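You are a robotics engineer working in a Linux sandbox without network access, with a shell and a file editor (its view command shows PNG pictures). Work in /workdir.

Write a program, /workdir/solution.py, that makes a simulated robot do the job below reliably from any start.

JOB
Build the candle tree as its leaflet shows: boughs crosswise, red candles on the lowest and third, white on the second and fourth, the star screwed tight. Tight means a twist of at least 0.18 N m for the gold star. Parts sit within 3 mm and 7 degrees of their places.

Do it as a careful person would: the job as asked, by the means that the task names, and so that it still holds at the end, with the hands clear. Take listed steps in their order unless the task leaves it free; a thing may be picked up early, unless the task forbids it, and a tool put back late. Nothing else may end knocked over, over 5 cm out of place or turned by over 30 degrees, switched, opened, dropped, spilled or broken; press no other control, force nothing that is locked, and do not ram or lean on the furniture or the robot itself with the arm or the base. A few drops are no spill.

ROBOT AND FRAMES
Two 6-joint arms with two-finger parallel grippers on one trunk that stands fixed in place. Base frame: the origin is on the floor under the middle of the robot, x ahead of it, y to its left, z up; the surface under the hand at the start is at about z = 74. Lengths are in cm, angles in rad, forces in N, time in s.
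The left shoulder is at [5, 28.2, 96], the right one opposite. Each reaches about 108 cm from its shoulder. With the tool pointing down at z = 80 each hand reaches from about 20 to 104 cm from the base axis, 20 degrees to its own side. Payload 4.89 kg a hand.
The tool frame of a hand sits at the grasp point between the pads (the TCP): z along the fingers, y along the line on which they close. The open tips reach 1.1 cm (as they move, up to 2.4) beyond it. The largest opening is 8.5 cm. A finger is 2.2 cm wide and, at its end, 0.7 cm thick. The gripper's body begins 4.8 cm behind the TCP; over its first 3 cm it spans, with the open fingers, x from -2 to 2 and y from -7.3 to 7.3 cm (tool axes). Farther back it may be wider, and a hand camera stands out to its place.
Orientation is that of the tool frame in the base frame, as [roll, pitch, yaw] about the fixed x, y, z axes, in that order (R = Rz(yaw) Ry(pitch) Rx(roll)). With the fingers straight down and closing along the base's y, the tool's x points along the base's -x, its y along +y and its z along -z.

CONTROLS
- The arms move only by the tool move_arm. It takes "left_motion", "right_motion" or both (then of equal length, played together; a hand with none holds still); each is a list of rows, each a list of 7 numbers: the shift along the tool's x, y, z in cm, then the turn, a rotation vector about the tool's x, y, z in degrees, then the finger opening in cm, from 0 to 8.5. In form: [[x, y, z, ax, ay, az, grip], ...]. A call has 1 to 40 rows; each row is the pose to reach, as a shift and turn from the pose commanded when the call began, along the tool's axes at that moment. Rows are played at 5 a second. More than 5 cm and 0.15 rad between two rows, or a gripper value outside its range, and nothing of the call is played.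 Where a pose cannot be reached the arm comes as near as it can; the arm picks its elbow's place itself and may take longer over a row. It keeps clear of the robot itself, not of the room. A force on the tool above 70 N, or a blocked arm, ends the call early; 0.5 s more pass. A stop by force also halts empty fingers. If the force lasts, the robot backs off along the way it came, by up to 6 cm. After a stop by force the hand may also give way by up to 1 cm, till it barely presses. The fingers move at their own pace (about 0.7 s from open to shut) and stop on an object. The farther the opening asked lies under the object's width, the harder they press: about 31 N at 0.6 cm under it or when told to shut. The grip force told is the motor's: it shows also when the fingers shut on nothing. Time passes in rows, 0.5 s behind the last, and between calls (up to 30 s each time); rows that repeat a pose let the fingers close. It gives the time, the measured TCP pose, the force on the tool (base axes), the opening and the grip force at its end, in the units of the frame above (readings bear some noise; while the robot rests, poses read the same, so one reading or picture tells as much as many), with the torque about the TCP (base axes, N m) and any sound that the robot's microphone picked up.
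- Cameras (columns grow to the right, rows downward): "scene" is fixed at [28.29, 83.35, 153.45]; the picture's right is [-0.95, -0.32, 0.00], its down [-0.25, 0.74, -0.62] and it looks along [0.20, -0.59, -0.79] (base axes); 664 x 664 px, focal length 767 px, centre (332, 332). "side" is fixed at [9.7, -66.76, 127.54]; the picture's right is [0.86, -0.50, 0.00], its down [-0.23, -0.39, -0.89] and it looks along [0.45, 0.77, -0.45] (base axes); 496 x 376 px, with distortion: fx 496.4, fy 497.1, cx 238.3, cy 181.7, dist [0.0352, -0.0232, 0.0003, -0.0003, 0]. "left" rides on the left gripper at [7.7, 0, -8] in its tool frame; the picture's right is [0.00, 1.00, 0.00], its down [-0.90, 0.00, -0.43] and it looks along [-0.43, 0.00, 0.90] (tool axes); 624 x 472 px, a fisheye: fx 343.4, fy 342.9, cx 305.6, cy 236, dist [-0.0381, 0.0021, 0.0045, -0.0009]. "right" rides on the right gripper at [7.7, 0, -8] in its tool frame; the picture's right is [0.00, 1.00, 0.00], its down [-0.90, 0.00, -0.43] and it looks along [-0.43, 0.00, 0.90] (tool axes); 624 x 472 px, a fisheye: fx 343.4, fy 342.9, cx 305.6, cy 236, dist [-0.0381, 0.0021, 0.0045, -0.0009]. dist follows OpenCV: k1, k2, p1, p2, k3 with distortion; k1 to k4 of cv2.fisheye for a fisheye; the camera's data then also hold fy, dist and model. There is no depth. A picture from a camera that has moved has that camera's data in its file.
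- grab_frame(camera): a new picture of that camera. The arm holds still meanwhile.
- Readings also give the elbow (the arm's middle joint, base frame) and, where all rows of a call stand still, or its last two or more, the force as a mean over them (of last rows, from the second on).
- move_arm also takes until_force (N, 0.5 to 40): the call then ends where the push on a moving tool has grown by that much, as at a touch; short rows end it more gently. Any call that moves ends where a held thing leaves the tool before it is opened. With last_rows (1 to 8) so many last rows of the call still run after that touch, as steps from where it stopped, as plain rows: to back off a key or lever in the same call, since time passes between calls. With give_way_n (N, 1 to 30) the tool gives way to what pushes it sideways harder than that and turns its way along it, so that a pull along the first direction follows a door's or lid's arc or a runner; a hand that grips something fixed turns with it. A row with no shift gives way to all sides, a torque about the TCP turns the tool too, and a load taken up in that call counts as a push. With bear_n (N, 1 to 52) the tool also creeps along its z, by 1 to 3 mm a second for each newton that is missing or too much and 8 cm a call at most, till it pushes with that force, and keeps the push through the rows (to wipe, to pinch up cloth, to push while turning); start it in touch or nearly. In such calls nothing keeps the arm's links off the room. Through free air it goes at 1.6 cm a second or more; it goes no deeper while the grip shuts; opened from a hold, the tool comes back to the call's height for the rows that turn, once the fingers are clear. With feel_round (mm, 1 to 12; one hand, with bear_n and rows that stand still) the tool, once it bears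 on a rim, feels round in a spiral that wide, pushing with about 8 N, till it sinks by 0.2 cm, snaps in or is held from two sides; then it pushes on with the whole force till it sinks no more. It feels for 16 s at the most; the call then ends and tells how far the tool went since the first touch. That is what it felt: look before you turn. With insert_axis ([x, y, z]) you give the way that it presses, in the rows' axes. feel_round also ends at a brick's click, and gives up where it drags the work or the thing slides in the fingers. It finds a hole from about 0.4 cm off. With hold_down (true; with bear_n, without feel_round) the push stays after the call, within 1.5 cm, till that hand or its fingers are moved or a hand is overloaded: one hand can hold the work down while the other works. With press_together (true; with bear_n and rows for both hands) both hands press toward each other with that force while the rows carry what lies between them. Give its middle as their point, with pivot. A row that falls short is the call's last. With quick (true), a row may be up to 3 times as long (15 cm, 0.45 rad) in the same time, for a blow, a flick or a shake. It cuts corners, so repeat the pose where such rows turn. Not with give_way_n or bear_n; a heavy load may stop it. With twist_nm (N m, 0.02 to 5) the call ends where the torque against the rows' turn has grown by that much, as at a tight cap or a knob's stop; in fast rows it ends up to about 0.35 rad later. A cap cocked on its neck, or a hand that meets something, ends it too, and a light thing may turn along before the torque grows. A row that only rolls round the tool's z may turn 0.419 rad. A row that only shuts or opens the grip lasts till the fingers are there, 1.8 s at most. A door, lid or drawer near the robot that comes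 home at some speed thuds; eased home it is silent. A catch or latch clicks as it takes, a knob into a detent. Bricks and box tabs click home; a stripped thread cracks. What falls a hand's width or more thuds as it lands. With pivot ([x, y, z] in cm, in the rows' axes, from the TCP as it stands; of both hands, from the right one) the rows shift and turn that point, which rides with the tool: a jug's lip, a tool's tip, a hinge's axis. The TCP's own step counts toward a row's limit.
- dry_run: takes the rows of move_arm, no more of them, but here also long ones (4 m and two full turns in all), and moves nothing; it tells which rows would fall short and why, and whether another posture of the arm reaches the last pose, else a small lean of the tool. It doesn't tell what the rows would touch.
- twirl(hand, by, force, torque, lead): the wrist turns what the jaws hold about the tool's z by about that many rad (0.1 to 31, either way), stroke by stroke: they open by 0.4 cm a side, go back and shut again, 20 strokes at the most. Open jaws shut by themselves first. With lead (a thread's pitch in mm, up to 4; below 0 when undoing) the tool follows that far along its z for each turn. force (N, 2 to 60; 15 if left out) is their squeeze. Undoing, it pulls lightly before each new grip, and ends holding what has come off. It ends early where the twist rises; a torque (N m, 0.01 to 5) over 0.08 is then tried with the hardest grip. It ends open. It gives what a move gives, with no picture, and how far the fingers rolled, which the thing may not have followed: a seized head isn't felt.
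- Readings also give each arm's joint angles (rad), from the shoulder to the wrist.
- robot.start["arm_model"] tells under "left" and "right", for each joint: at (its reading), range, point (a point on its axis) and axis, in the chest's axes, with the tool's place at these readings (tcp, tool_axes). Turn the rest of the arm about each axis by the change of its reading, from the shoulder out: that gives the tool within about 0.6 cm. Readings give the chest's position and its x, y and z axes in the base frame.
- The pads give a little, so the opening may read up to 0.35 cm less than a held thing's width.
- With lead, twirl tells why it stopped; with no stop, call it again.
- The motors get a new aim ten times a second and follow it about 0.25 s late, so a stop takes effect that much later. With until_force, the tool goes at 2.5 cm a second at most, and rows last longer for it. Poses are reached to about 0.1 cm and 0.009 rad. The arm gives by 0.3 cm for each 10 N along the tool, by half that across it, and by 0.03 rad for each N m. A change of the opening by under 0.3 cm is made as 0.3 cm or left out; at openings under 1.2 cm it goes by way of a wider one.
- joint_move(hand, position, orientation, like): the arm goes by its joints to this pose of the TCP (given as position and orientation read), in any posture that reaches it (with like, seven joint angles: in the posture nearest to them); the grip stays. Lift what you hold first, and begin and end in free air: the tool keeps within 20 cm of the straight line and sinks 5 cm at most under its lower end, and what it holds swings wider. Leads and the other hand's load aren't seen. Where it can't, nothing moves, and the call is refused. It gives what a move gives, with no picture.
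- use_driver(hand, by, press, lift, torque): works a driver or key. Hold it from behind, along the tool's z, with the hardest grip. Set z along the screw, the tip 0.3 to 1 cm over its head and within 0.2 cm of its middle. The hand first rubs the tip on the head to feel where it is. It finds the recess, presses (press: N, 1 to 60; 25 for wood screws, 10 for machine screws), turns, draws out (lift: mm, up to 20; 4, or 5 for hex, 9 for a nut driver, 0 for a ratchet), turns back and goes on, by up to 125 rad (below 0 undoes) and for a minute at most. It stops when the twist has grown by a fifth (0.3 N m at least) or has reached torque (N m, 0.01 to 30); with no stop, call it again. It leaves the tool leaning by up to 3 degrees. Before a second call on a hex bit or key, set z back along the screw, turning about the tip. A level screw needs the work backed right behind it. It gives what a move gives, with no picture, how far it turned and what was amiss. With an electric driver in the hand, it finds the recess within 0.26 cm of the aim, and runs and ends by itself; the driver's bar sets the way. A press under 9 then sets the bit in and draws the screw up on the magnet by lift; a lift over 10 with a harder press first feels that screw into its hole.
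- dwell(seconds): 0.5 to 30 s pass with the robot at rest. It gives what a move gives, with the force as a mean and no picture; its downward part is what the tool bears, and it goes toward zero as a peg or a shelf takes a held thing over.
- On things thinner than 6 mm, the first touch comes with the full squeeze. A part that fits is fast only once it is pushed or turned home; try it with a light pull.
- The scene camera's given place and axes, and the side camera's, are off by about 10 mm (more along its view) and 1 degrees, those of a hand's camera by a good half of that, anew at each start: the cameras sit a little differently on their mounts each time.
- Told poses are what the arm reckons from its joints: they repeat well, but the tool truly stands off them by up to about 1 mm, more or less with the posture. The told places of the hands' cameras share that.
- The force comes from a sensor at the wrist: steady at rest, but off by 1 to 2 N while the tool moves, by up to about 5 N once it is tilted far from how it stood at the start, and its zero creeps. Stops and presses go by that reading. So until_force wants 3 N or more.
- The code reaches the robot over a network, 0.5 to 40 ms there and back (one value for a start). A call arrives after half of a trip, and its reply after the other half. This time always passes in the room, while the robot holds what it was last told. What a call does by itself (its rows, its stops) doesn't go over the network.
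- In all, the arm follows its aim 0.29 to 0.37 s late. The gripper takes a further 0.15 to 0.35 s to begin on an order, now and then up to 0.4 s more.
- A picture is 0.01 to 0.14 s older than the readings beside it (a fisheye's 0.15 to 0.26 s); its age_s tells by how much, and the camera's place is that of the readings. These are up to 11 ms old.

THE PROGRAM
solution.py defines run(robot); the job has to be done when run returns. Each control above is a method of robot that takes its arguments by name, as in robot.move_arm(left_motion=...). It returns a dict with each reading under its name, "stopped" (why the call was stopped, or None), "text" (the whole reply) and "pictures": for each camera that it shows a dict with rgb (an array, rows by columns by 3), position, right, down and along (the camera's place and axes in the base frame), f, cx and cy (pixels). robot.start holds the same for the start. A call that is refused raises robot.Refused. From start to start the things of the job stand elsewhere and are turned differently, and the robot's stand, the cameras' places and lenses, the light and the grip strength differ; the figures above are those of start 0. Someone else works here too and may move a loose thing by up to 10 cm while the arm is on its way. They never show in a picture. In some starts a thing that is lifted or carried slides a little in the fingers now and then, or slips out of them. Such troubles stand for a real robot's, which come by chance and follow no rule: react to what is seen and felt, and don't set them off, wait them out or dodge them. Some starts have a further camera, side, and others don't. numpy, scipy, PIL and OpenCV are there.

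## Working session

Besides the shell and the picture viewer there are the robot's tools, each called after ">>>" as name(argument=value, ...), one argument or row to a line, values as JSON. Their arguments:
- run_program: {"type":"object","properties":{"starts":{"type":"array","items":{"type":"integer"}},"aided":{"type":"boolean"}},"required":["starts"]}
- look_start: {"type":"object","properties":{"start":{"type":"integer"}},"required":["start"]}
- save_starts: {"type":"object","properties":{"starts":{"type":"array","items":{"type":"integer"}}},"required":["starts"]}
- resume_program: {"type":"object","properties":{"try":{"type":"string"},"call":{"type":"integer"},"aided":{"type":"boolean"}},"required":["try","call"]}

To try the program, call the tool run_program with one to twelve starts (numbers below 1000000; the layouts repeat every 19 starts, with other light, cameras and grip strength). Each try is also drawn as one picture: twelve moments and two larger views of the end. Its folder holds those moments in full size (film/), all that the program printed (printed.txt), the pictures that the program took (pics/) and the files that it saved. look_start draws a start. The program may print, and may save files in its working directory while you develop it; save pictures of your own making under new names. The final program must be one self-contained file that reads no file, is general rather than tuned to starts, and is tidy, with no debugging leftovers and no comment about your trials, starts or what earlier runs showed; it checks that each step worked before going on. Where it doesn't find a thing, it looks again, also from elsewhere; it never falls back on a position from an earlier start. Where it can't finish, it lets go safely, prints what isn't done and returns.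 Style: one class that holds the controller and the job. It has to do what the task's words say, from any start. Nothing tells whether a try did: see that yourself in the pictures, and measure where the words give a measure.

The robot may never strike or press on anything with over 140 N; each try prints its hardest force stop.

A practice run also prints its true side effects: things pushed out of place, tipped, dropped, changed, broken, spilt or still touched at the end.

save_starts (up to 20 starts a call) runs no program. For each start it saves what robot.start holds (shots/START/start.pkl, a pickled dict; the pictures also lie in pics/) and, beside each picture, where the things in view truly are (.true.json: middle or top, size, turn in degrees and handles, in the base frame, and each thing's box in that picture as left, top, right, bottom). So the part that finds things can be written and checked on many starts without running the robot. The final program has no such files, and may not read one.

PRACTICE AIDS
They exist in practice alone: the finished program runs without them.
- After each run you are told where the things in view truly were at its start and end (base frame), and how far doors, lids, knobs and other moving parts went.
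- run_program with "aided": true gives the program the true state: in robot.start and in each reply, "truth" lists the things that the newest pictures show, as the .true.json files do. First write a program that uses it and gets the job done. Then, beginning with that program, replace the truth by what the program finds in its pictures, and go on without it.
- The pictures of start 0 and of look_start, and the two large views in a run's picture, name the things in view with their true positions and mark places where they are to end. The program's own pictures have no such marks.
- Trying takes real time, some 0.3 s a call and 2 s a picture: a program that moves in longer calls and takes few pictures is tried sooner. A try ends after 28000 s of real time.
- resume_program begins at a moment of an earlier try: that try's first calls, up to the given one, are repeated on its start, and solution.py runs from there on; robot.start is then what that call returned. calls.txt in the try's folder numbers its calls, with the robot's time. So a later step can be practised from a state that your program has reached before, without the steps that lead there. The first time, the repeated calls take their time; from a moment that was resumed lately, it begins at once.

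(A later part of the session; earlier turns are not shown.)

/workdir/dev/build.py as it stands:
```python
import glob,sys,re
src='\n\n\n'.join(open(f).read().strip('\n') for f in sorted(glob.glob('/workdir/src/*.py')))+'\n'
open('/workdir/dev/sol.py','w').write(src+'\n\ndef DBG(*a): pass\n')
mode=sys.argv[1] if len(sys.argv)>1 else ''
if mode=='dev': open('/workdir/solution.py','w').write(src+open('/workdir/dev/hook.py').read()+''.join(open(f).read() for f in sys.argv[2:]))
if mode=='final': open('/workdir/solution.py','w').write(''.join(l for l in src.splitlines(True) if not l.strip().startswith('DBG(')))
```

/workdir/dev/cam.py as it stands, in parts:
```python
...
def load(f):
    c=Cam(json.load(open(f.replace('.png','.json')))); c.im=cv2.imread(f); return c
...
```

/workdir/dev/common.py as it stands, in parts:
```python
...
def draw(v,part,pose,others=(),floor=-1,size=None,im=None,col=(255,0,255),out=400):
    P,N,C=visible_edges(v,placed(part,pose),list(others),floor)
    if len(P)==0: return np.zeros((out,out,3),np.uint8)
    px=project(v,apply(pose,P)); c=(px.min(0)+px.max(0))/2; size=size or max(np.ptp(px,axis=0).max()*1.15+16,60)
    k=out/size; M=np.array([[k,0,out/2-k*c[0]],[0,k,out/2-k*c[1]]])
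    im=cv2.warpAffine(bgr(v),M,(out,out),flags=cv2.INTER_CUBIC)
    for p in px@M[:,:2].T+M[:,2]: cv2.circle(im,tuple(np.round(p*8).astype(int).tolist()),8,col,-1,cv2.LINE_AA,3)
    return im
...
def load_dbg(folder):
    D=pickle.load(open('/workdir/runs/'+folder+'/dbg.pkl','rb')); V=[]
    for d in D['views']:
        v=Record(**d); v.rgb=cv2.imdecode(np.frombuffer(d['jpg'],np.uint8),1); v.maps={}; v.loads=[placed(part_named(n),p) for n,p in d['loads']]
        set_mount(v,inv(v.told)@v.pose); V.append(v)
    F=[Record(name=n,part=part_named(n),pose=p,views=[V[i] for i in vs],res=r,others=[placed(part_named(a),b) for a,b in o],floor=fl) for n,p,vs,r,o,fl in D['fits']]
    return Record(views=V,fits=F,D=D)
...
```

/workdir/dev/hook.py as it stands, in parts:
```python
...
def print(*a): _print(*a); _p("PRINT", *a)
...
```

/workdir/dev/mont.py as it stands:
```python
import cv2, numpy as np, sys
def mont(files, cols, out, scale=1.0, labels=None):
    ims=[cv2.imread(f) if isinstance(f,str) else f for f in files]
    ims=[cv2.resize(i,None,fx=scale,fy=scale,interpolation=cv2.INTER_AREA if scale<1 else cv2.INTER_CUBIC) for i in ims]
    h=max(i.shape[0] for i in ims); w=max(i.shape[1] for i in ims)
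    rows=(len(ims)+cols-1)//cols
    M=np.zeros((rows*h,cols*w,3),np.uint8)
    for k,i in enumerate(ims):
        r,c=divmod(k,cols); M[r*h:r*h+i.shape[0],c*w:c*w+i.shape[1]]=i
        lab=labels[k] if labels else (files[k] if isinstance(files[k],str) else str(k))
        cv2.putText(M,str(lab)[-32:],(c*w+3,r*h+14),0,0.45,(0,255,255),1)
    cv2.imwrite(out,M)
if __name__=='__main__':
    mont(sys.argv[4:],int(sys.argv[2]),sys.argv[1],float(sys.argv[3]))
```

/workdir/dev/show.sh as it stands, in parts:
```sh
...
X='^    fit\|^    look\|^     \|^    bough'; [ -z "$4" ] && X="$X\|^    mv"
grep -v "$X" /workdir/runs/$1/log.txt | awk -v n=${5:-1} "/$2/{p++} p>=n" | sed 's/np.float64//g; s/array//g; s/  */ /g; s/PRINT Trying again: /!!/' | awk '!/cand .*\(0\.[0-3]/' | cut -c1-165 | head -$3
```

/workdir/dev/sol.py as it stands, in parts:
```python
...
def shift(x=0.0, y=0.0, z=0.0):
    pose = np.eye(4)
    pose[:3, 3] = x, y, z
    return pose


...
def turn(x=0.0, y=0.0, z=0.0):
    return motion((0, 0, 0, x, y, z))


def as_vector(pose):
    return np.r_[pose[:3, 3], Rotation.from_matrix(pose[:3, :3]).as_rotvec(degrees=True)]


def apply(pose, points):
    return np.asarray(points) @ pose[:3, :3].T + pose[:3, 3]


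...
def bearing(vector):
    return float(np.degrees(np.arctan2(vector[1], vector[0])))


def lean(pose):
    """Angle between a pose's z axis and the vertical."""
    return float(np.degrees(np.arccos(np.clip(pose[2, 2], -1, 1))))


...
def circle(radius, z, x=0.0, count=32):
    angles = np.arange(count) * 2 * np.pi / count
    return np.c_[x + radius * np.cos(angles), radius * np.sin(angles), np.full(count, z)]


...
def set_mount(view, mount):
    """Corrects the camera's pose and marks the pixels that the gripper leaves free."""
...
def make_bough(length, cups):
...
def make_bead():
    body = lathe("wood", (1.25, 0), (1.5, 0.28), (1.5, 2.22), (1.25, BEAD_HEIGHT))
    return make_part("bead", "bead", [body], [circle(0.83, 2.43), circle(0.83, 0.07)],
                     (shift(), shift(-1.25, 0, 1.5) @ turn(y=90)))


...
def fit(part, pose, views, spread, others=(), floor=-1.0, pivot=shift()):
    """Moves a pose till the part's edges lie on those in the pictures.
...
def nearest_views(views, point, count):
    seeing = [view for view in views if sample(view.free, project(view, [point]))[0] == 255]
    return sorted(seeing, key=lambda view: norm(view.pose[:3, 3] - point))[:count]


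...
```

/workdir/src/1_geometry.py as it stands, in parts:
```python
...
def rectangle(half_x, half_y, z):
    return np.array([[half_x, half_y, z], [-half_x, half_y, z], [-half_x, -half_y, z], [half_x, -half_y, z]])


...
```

```bash
cd /workdir/dev && cat > t_bead0.py <<'E'
from common import *
import glob,re
out=[]
for d in sorted(glob.glob('/workdir/runs/0[234]*/dbg.pkl')):
    run=d.split('/')[3]
    if run[:3] not in ('024','026','036','043') or run.endswith('46'): continue
    D=load_dbg(run)
    for i,f in enumerate(D.fits):
        if f.name=='bead' and len(f.views)==1 and f.pose[2,3]>24:
            v=f.views[0]; d=dict(D.D['views'][v.number]); out.append((run,i,d,f.pose,f.res.pose))
pickle.dump(out,open('bead_held.pkl','wb')); print(len(out))
E
OMP_NUM_THREADS=1 python t_bead0.py
cat > t_bead.py <<'E'
from common import *
S=pickle.load(open('bead_held.pkl','rb'))
def model(marks):
    b=make_bead(); b.marks=[circle(r,z) for r,zz in marks for z in (zz,2.5-zz)]; return b
M={'plain':model([(0.83,2.43)]),'rim':model([(0.83,2.43),(1.25,2.5)]),'rim+top':model([(0.88,2.49),(1.25,2.5)]),'top':model([(0.88,2.49)])}
R={}
for run,i,d,pose,old in S:
    v=Record(**d); v.rgb=cv2.imdecode(np.frombuffer(d['jpg'],np.uint8),1); v.maps={}; v.loads=[]; set_mount(v,inv(v.told)@v.pose)
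    grip=inv(pose)@v.tool; pivot=shift(*apply(grip,(0,0,1.5)))@turn(z=bearing(grip[:,1])-90)
    for n,m in M.items():
        for sw in (3,1.2):
            r=fit(m,pose,[v],(0.05,0.05,0.25,0.2,sw,0.2),pivot=pivot)
            R.setdefault((n,sw),[]).append(np.r_[as_vector(inv(pose)@r.pose)[[0,2,4]],r.score,180-lean(grip)])
for k,A in R.items():
    A=np.array(A)
    for lo,hi in ((0,25),(25,50)):
        B=A[(A[:,4]>=lo)&(A[:,4]<hi)][:,:4]; print(k,len(B),'mean',B.mean(0),'std',B.std(0),'max',abs(B).max(0)[:3])
    print('   slides',[(S[i][0][:3]+S[i][0][9:],round(A[i,1],2)) for i in np.nonzero(abs(A[:,1])>0.3)[0]])
E
OMP_NUM_THREADS=1 python t_bead.py | sed 's/np.float64//g; s/  */ /g'
```

```text
127
('plain', 3) 18 mean [0.01 0.01 0.16 0.89] std [0.07 0.17 2.69 0.07] max [ 0.26 0.56 11.03]
('plain', 3) 109 mean [-0. 0.03 0.28 0.85] std [0.03 0.15 1.12 0.09] max [0.1 1.04 4.12]
 slides [('02412', (-0.93)), ('0269', (-1.04)), ('04350', (-0.32)), ('04354', (0.56))]
('plain', 1.2) 18 mean [ 0.02 0. -0.25 0.89] std [0.01 0.17 0.35 0.08] max [0.04 0.56 1.09]
('plain', 1.2) 109 mean [0. 0.02 0.11 0.86] std [0.01 0.15 0.28 0.09] max [0.03 1.04 1.04]
 slides [('02412', (-0.94)), ('02429', (-0.41)), ('0269', (-1.04)), ('04350', (-0.37)), ('04354', (0.56))]
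('rim', 3) 18 mean [-0.02 0.01 2. 0.83] std [0.08 0.18 3.2 0.06] max [ 0.3 0.62 12.99]
('rim', 3) 109 mean [-0.03 0.02 1.3 0.87] std [0.06 0.15 1.91 0.06] max [0.25 1.03 9.19]
 slides [('02412', (-0.93)), ('0269', (-1.03)), ('04350', (-0.32)), ('04354', (0.62))]
('rim', 1.2) 18 mean [0.02 0. 0.44 0.81] std [0.02 0.17 0.36 0.07] max [0.05 0.56 1.01]
('rim', 1.2) 109 mean [0. 0.02 0.55 0.87] std [0.03 0.15 0.86 0.07] max [0.06 1.04 2.52]
 slides [('02412', (-0.94)), ('02429', (0.32)), ('0269', (-1.04)), ('04350', (-0.39)), ('04354', (0.56))]
('rim+top', 3) 18 mean [-0.04 0.03 2.45 0.74] std [0.08 0.19 3.42 0.07] max [ 0.29 0.65 12.14]
('rim+top', 3) 109 mean [-0.02 0.03 1.19 0.84] std [0.08 0.11 2.59 0.07] max [ 0.32 0.89 11.79]
 slides [('02412', (-0.89)), ('02429', (0.31)), ('04350', (-0.3)), ('04354', (0.65))]
('rim+top', 1.2) 18 mean [0. 0.03 0.47 0.73] std [0.02 0.18 0.37 0.08] max [0.04 0.57 0.98]
('rim+top', 1.2) 109 mean [0.01 0.03 0.34 0.83] std [0.03 0.11 0.8 0.09] max [0.11 0.94 4.33]
 slides [('02412', (-0.94)), ('04350', (-0.4)), ('04354', (0.57))]
('top', 3) 18 mean [0.01 0.02 0.07 0.77] std [0.07 0.17 2.64 0.07] max [ 0.26 0.59 10.29]
('top', 3) 109 mean [-0.01 0.03 0.29 0.84] std [0.06 0.11 2.06 0.08] max [ 0.3 0.93 10.75]
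 slides [('02412', (-0.93)), ('04354', (0.59))]
('top', 1.2) 18 mean [ 0.01 0.03 -0.4 0.75] std [0.02 0.17 0.34 0.09] max [0.04 0.58 0.99]
('top', 1.2) 109 mean [0. 0.03 0.09 0.83] std [0.01 0.11 0.41 0.08] max [0.04 0.93 1.72]
 slides [('02412', (-0.93)), ('04350', (-0.35)), ('04354', (0.58))]
```

```bash
cd /workdir/dev && sed -n 20,90p ../src/1_geometry.py && cat > t1.py <<'E'
from common import *
D=load_dbg('043_start46')
b=make_bough(26,True); b.marks.append(rectangle(0.7,0.7,0.05))
V=nearest_views(D.views[30:60],np.array([46.8,41.2,1]),5)
pose=shift(46.8,41.2,1.2)@turn(z=2)@turn(x=180)
for h in (0.65,0.7,0.75,0.8,0.85):
    b.marks[-1]=rectangle(h,h,0.05); r=fit(b,pose,V,(0.5,0.5,0.005,0.01,0.01,4)); print(h,r.score,r.marks)
b.marks[-1]=rectangle(0.7,0.7,0.05)
cv2.imwrite('/tmp/m.png',np.hstack([draw(v,b,r.pose,out=400,size=50) for v in V[:3]]))
E
OMP_NUM_THREADS=1 python t1.py
```

```text
OTHER = {"left": "right", "right": "left"}
SIDE = {"left": 1, "right": -1}
TABLE = 74.0  # above the floor, until it has been measured
AREA = (20.0, 100.0, -65.0, 85.0)  # x and y limits of the region that is searched
CELL = 0.25  # of plan maps
PLAN = (int((AREA[1] - AREA[0]) / CELL), int((AREA[3] - AREA[2]) / CELL))
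CAMERA = np.array([7.7, 0.0, -8.0])  # in the tool frame


# ---------------------------------------------------------------- geometry

def shift(x=0.0, y=0.0, z=0.0):
    pose = np.eye(4)
    pose[:3, 3] = x, y, z
    return pose


def motion(vector):
    """Pose from a shift and a rotation vector."""
    pose = shift(*vector[:3])
    pose[:3, :3] = cv2.Rodrigues(np.radians(np.asarray(vector[3:], float)))[0]
    return pose


def turn(x=0.0, y=0.0, z=0.0):
    return motion((0, 0, 0, x, y, z))


def as_vector(pose):
    return np.r_[pose[:3, 3], Rotation.from_matrix(pose[:3, :3]).as_rotvec(degrees=True)]


def apply(pose, points):
    return np.asarray(points) @ pose[:3, :3].T + pose[:3, 3]


def unit(vectors):
    return vectors / (norm(vectors, axis=-1, keepdims=True) + 1e-12)


def wrap(angle, period=360):
    return (angle + period / 2) % period - period / 2


def bearing(vector):
    return float(np.degrees(np.arctan2(vector[1], vector[0])))


def lean(pose):
    """Angle between a pose's z axis and the vertical."""
    return float(np.degrees(np.arccos(np.clip(pose[2, 2], -1, 1))))


def apart(a, b):
    """Horizontal distance of two poses."""
    return float(norm(a[:2, 3] - b[:2, 3]))


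def pointing(yaw=0.0, tilt=0.0):
    """Tool attitude, fingers down. A tilt below zero lowers the camera's side."""
    return turn(z=yaw) @ turn(y=180 + tilt)


def at_height(pose, height):
    return shift(z=height - pose[2, 3]) @ pose


def upright(pose, height=0.0):
    """A pose without its lean, at a height."""
    return shift(*pose[:2, 3], height) @ turn(z=bearing(pose[:, 0]))

0.65 0.633831621339134 0.6415280408477175
0.7 0.6323408590569684 0.6551532599414703
0.75 0.6328196551071275 0.645623284890408
0.8 0.6356388455343289 0.6387304242599601
0.85 0.6263254633479298 0.5953517133734729
```

```bash
cd /workdir && wc -l src/*.py && ls dev runs | head -120 && cat dev/ed.py
```

```text
  201 src/1_geometry.py
  135 src/2_survey.py
  103 src/3_parts.py
  285 src/4_fit.py
  166 src/5_plan.py
  958 src/6_job.py
 1848 total
dev:
ALL
_r.py
a1.py
a2.py
a3.py
base.py
bead_held.pkl
build.py
cal0.py
cal003.pkl
cal008.pkl
cal1.py
cam.py
col.py
common.py
e.py
ed.py
fitreg.py
hook.py
m.png
m1.png
m2.png
meas.py
mont.py
o.png
phantom.py
picsof.py
pr2.py
pr3.py
pr4.py
q.py
reg.py
rep.py
resume.py
show.sh
sim.py
sol.py
sol_old.py
star_held.pkl
t1.py
t1.txt
t2.py
t2.txt
t3.py
t4.py
t5.py
t6.py
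t7.py
t8.py
t_bead.py
t_bead0.py
t_drag.py
t_held.py
t_held0.py
t_mem.py
t_star.py
t_tree.py
thr.py
v1.py
v2.py
x1.py
x2.py
x3.py
x_drag.py
x_drop.py
x_flip.py
x_probe2.py
x_reach.py
x_snag.py
x_thud.py

runs:
002_start0
003_start0
004_start0
005_start0
006_start0
007_start1
007_start12
007_start13
007_start14
007_start2
007_start3
007_start5
007_start6
007_start7
007_start8
008_start11
008_start15
008_start16
008_start18
008_start4
008_start9
009_start0
010_start5
011_start0
012_start1
012_start2
012_start3
012_start4
013_start2
014_start3
015_start1
015_start2
015_start3
015_start4
016_start11
016_start2
016_start5
016_start9
017_start11
017_start15
017_start16
017_start4
018_start15
019_start10
019_start12
019_start13
019_start6
import re
class F:
    def __init__(self,p): self.p='/workdir/src/'+p.replace('.py','')+'.py'; self.s=open(self.p).read()
    def sub(self,a,b,cnt=1):
        assert self.s.count(a)>=1, a
        self.s=self.s.replace(a,b,cnt)
    def method(self,name,new):
        m=re.search(r'    def %s\(.*?(?=\n    def |\n    # ----|\n\ndef run)'%name,self.s,re.S); assert m,name
        self.s=self.s[:m.start()]+(new.strip('\n')+'\n' if new else '')+self.s[m.end()+(0 if new else 1):]
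    def func(self,name,new):
        m=re.search(r'^def %s\(.*?(?=\n\n(?:def |@|# ---)|\Z)'%name,self.s,re.S|re.M); assert m,name
        self.s=self.s[:m.start()]+new.strip('\n')+'\n'+self.s[m.end():]
    def save(self): open(self.p,'w').write(self.s)
```

```bash
cd /workdir && cat src/1_geometry.py src/3_parts.py
```

```text
"""Builds the candle tree.

Lengths are in cm, angles in degrees and poses are 4 x 4 matrices. Places are in the robot's base
frame, except that heights count from the table's top.
"""
import functools
import itertools
from types import SimpleNamespace as Record

import cv2
import numpy as np
from numpy.linalg import inv, norm
from scipy import ndimage
from scipy.optimize import least_squares
from scipy.spatial import ConvexHull
from scipy.spatial.distance import cdist
from scipy.spatial.transform import Rotation

HANDS = ("left", "right")
OTHER = {"left": "right", "right": "left"}
SIDE = {"left": 1, "right": -1}
TABLE = 74.0  # above the floor, until it has been measured
AREA = (20.0, 100.0, -65.0, 85.0)  # x and y limits of the region that is searched
CELL = 0.25  # of plan maps
PLAN = (int((AREA[1] - AREA[0]) / CELL), int((AREA[3] - AREA[2]) / CELL))
CAMERA = np.array([7.7, 0.0, -8.0])  # in the tool frame


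# ---------------------------------------------------------------- geometry

def shift(x=0.0, y=0.0, z=0.0):
    pose = np.eye(4)
    pose[:3, 3] = x, y, z
    return pose


def motion(vector):
    """Pose from a shift and a rotation vector."""
    pose = shift(*vector[:3])
    pose[:3, :3] = cv2.Rodrigues(np.radians(np.asarray(vector[3:], float)))[0]
    return pose


def turn(x=0.0, y=0.0, z=0.0):
    return motion((0, 0, 0, x, y, z))


def as_vector(pose):
    return np.r_[pose[:3, 3], Rotation.from_matrix(pose[:3, :3]).as_rotvec(degrees=True)]


def apply(pose, points):
    return np.asarray(points) @ pose[:3, :3].T + pose[:3, 3]


def unit(vectors):
    return vectors / (norm(vectors, axis=-1, keepdims=True) + 1e-12)


def wrap(angle, period=360):
    return (angle + period / 2) % period - period / 2


def bearing(vector):
    return float(np.degrees(np.arctan2(vector[1], vector[0])))


def lean(pose):
    """Angle between a pose's z axis and the vertical."""
    return float(np.degrees(np.arccos(np.clip(pose[2, 2], -1, 1))))


def apart(a, b):
    """Horizontal distance of two poses."""
    return float(norm(a[:2, 3] - b[:2, 3]))


def pointing(yaw=0.0, tilt=0.0):
    """Tool attitude, fingers down. A tilt below zero lowers the camera's side."""
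    return turn(z=yaw) @ turn(y=180 + tilt)


def at_height(pose, height):
    return shift(z=height - pose[2, 3]) @ pose


def upright(pose, height=0.0):
    """A pose without its lean, at a height."""
    return shift(*pose[:2, 3], height) @ turn(z=bearing(pose[:, 0]))


def circle(radius, z, x=0.0, count=32):
    angles = np.arange(count) * 2 * np.pi / count
    return np.c_[x + radius * np.cos(angles), radius * np.sin(angles), np.full(count, z)]


def rectangle(half_x, half_y, z):
    return np.array([[half_x, half_y, z], [-half_x, half_y, z], [-half_x, -half_y, z], [half_x, -half_y, z]])


def box_points(low, high, spacing):
    """Points on the faces of a box."""
    axes = [np.linspace(a, b, int(np.ceil((b - a) / spacing)) + 1) for a, b in zip(low, high)]
    points = np.stack(np.meshgrid(*axes), -1).reshape(-1, 3)
    return points[(np.isclose(points, low) | np.isclose(points, high)).any(1)]


def finger_boxes(width):
    """The moving parts of a gripper at this opening, as (low, high) corners in the tool frame."""
    half = width / 2
    tip = np.sqrt(5.7 ** 2 - (half - 0.6) ** 2) - 3.3
    rows = ((1.1, half, half + 0.7, tip - 0.65, tip), (1.1, half, half + 1.3, tip - 3.75, tip - 0.65),
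            (1.4, half, half + 2.9, tip - 6.2, tip - 3.7), (2.0, 0.0, 6.3 + width / 8.5, -8.3, tip - 6.0))
    return [box for x, y0, y1, z0, z1 in rows
            for box in (((-x, y0, z0), (x, y1, z1)), ((-x, -y1, z0), (x, -y0, z1)))]


# ---------------------------------------------------------------- pictures

def make_view(picture, hand, tool, width):
    """A hand camera's picture with its geometry; `pose` is corrected once the mount is known."""
    left, _, right = np.linalg.svd(np.array([picture["right"], picture["down"], picture["along"]], float).T)
    told = shift(*picture["position"])
    told[:3, :3] = left @ right
    return Record(hand=hand, tool=tool, width=width, told=told, pose=told, maps={}, loads=[],
                  rgb=np.asarray(picture["rgb"], np.uint8),
                  focal=np.array([picture["f"], picture.get("fy", picture["f"])]),
                  centre=np.array([picture["cx"], picture["cy"]]), lens=np.r_[picture["dist"][3::-1], 1.0])


def project(view, points):
    local = (np.asarray(points) - view.pose[:3, 3]) @ view.pose[:3, :3]
    radius = np.hypot(local[..., 0], local[..., 1]) + 1e-9
    angle = np.minimum(np.arctan2(radius, local[..., 2]), 1.7)
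    return view.centre + view.focal * local[..., :2] * (angle * np.polyval(view.lens, angle ** 2) / radius)[..., None]


def rays(view, pixels):
    """Directions of pixels in the camera's own frame."""
    flat = (np.asarray(pixels) - view.centre) / view.focal
    angle = radius = norm(flat, axis=-1, keepdims=True) + 1e-9
    for _ in range(6):
        angle = radius / np.polyval(view.lens, angle ** 2)
    return np.concatenate([flat / radius * np.sin(angle), np.cos(angle)], -1)


def sample(image, pixels):
    """Image values at a list or a grid of pixel positions; zero outside."""
    pixels = np.asarray(pixels, np.float32)
    if pixels.ndim == 2:
        return cv2.remap(image, pixels[None], None, cv2.INTER_LINEAR)[0]
    return cv2.remap(image, pixels, None, cv2.INTER_LINEAR)


def set_mount(view, mount):
    """Corrects the camera's pose and marks the pixels that the gripper leaves free."""
    view.pose = view.told @ mount
    view.free = np.zeros(view.rgb.shape[:2], np.uint8)
    cv2.circle(view.free, tuple(int(c) for c in view.centre), int(view.focal[0]), 255, -1)
    view.free[:3] = view.free[-3:] = view.free[:, :3] = view.free[:, -3:] = 0
    for low, high in finger_boxes(view.width):
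        outline = project(view, apply(view.tool, box_points(np.add(low, -0.15), np.add(high, 0.15), 1.0)))
        cv2.fillConvexPoly(view.free, cv2.convexHull(outline.astype(np.int32)), 0)


def grid(step, z=0.0, area=AREA):
    """Points of a level plane; rows run along x and columns along y."""
    x, y = np.meshgrid(np.arange(area[0], area[1], step), np.arange(area[2], area[3], step), indexing="ij")
    return np.stack([x, y, np.full_like(x, z)], -1)


def plan_view(view, plane, slant=1.2):
    """Pixel positions of a grid's points, and which of these the view sees steeply enough."""
    pixels, steep = [], []
    for strip in np.array_split(plane, 1 + plane.size // 100000):  # in strips, to save memory
        offset = strip - view.pose[:3, 3]
        pixels.append(project(view, strip).astype(np.float32))
        steep.append(norm(offset[..., :2], axis=-1) < -slant * offset[..., 2])
    pixels = np.concatenate(pixels)
    return pixels, (sample(view.free, pixels) == 255) & np.concatenate(steep)


def chroma(rgb, blur=0.8):
    """Log ratios of red to green and of green to blue, and the log brightness."""
    logs = np.log(cv2.GaussianBlur(rgb.astype(np.float32), (0, 0), blur) + 8)
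    return logs[..., 0] - logs[..., 1], logs[..., 1] - logs[..., 2], logs[..., 1]


def table_tint(views):
    """The commonest chroma of the bright pixels: the table's, as this camera renders it."""
    found = []
    for view in views:
        warm, yellow, light = chroma(view.rgb, 2)
        bright = (view.free > 0) & (light > np.median(light[view.free > 0]) - 0.2)
        found.append(np.c_[warm[bright], yellow[bright]][::17])
    found = np.concatenate(found)
    tint = np.median(found, 0)
    for _ in range(5):
        tint = found[(abs(found - tint) < (0.1, 0.15)).all(1)].mean(0)
    return tint

# ---------------------------------------------------------------- the parts
# A part is a set of convex pieces, with its origin in the middle of its foot and z up its axis.
# Marks are closed lines on level faces; rests are the attitudes in which it can lie on a table.

BASE_TOP, POST_TOP, STUD_TOP = 3.2, 21.6, 23.1
BOUGH_HEIGHT, BEAD_HEIGHT, CANDLE_HEIGHT = 1.2, 2.5, 5.4
CUP_INSET, CUP_FLOOR, RACK_FLOOR = 1.6, 0.3, 0.6
LEAFLET = ((26, "red"), (22, "white"), (18, "red"), (14, "white"), (10, None))  # bough length, candles


def bough_seat(level):
    """On the stand; each bough lies across the one below."""
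    return shift(z=BASE_TOP + level * (BOUGH_HEIGHT + BEAD_HEIGHT)) @ turn(z=90 * level)


def cup_seats(bough):
    return [shift(end * (bough.length / 2 - CUP_INSET), 0, CUP_FLOOR) for end in (-1, 1)]


def piece(colour, *rings):
    points = np.vstack(rings)
    hull = ConvexHull(points)
    return Record(colour=colour, points=points[hull.vertices], planes=np.unique(hull.equations.round(4), axis=0),
                  centre=points.mean(0), radius=norm(points - points.mean(0), axis=1).max())


def lathe(colour, *profile, count=24):
    return piece(colour, *(circle(radius, z, count=count) for radius, z in profile))


def make_part(kind, name, pieces, marks=(), rests=(shift(),)):
    skin = []
    for item in pieces:
        low, high = item.points.min(0), item.points.max(0)
        axes = [np.linspace(a, b, int((b - a) / 0.2) + 2) for a, b in zip(low, high)]
        points = np.stack(np.meshgrid(*axes), -1).reshape(-1, 3)
        depth = functools.reduce(np.maximum, (points @ plane[:3] + plane[3] for plane in item.planes))
        skin += [item.points, points[(depth < 0.01) & (depth > -0.2)]]
    return Record(kind=kind, name=name, colour=pieces[0].colour, pieces=pieces, marks=list(marks), rests=rests,
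                  skin=np.vstack(skin), pose=None, last_seen=None, host=None, seat=None)


def make_stand():
    post = [rectangle(*halves, z) for half, z in ((0.62, BASE_TOP), (0.62, 21.1), (0.4, POST_TOP))
            for halves in ((half, 0.8 * half), (0.8 * half, half))]
    return make_part("stand", "stand", [lathe("red", (6.47, 0), (6.47, 2.2), (5.3, BASE_TOP), count=48),
                                        piece("wood", *post), lathe("any", (0.27, POST_TOP), (0.27, STUD_TOP), count=12)])


def make_bough(length, cups):
    marks = [rectangle(0.7, 0.7, BOUGH_HEIGHT - 0.05)]
    marks += [circle(1.2, BOUGH_HEIGHT, end * (length / 2 - CUP_INSET)) for end in (-1, 1) if cups]
    bar = piece("green", rectangle(length / 2, 1.5, 0), rectangle(length / 2, 1.5, BOUGH_HEIGHT))
    bough = make_part("bough", f"{length} cm bough", [bar], marks)
    bough.length = length
    return bough


def make_bead():
    body = lathe("wood", (1.25, 0), (1.5, 0.28), (1.5, 2.22), (1.25, BEAD_HEIGHT))
    return make_part("bead", "bead", [body], [circle(0.83, 2.43), circle(0.83, 0.07)],
                     (shift(), shift(-1.25, 0, 1.5) @ turn(y=90)))


def make_candle(colour):
    body = lathe(colour, (0.65, 0), (0.65, 4.65), (0.22, 5.3), count=16)
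    return make_part("candle", colour + " candle", [body], rests=(shift(), shift(-2.6, 0, 0.65) @ turn(y=90)))


def make_star():
    """The plate lies in the y-z plane."""
    pieces = [lathe("gold", (1.35, 0), (1.35, 1.4), (0.5, 1.9)), lathe("gold", (0.44, 1.9), (0.44, 3.4), count=12)]
    for point in range(5):
        angles = np.radians(72 * point + np.array([0, 36, 180, -36]))
        radii = np.array([2.8, 1.2, 0.5, 1.2])
        kite = np.c_[radii * np.sin(angles), 4.53 + radii * np.cos(angles)]
        pieces.append(piece("gold", *(np.c_[np.full(4, x), kite] for x in (-0.5, 0.5))))
    rests = (shift(-3.5, 0, 1.35) @ turn(y=96.7), shift())
    return make_part("star", "star", pieces, [circle(0.33, 0), circle(1.35, 1.4)], rests)


def placed(part, pose):
    """A copy of the part at another pose."""
    return Record(**{**vars(part), "pose": pose})


def joined(parts):
    """The stand and what sits on it as one part."""
    if len(parts) == 1:
        return placed(parts[0], parts[0].pose)
    seats = [(part, inv(parts[0].pose) @ part.pose) for part in parts]
    pieces = [piece(item.colour, apply(seat, item.points)) for part, seat in seats for item in part.pieces]
    skin = np.vstack([apply(seat, part.skin) for part, seat in seats])
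    return Record(**{**vars(parts[0]), "kind": "tree", "colour": "red and green", "pieces": pieces, "skin": skin})


def lying(part):
    """Whether a part that has to be held from its top lies on its side."""
    return part.kind in ("star", "candle") and lean(part.pose) > 45


def middle(part):
    return apply(part.pose, (0, 0, part.skin[:, 2].max() / 2))
```

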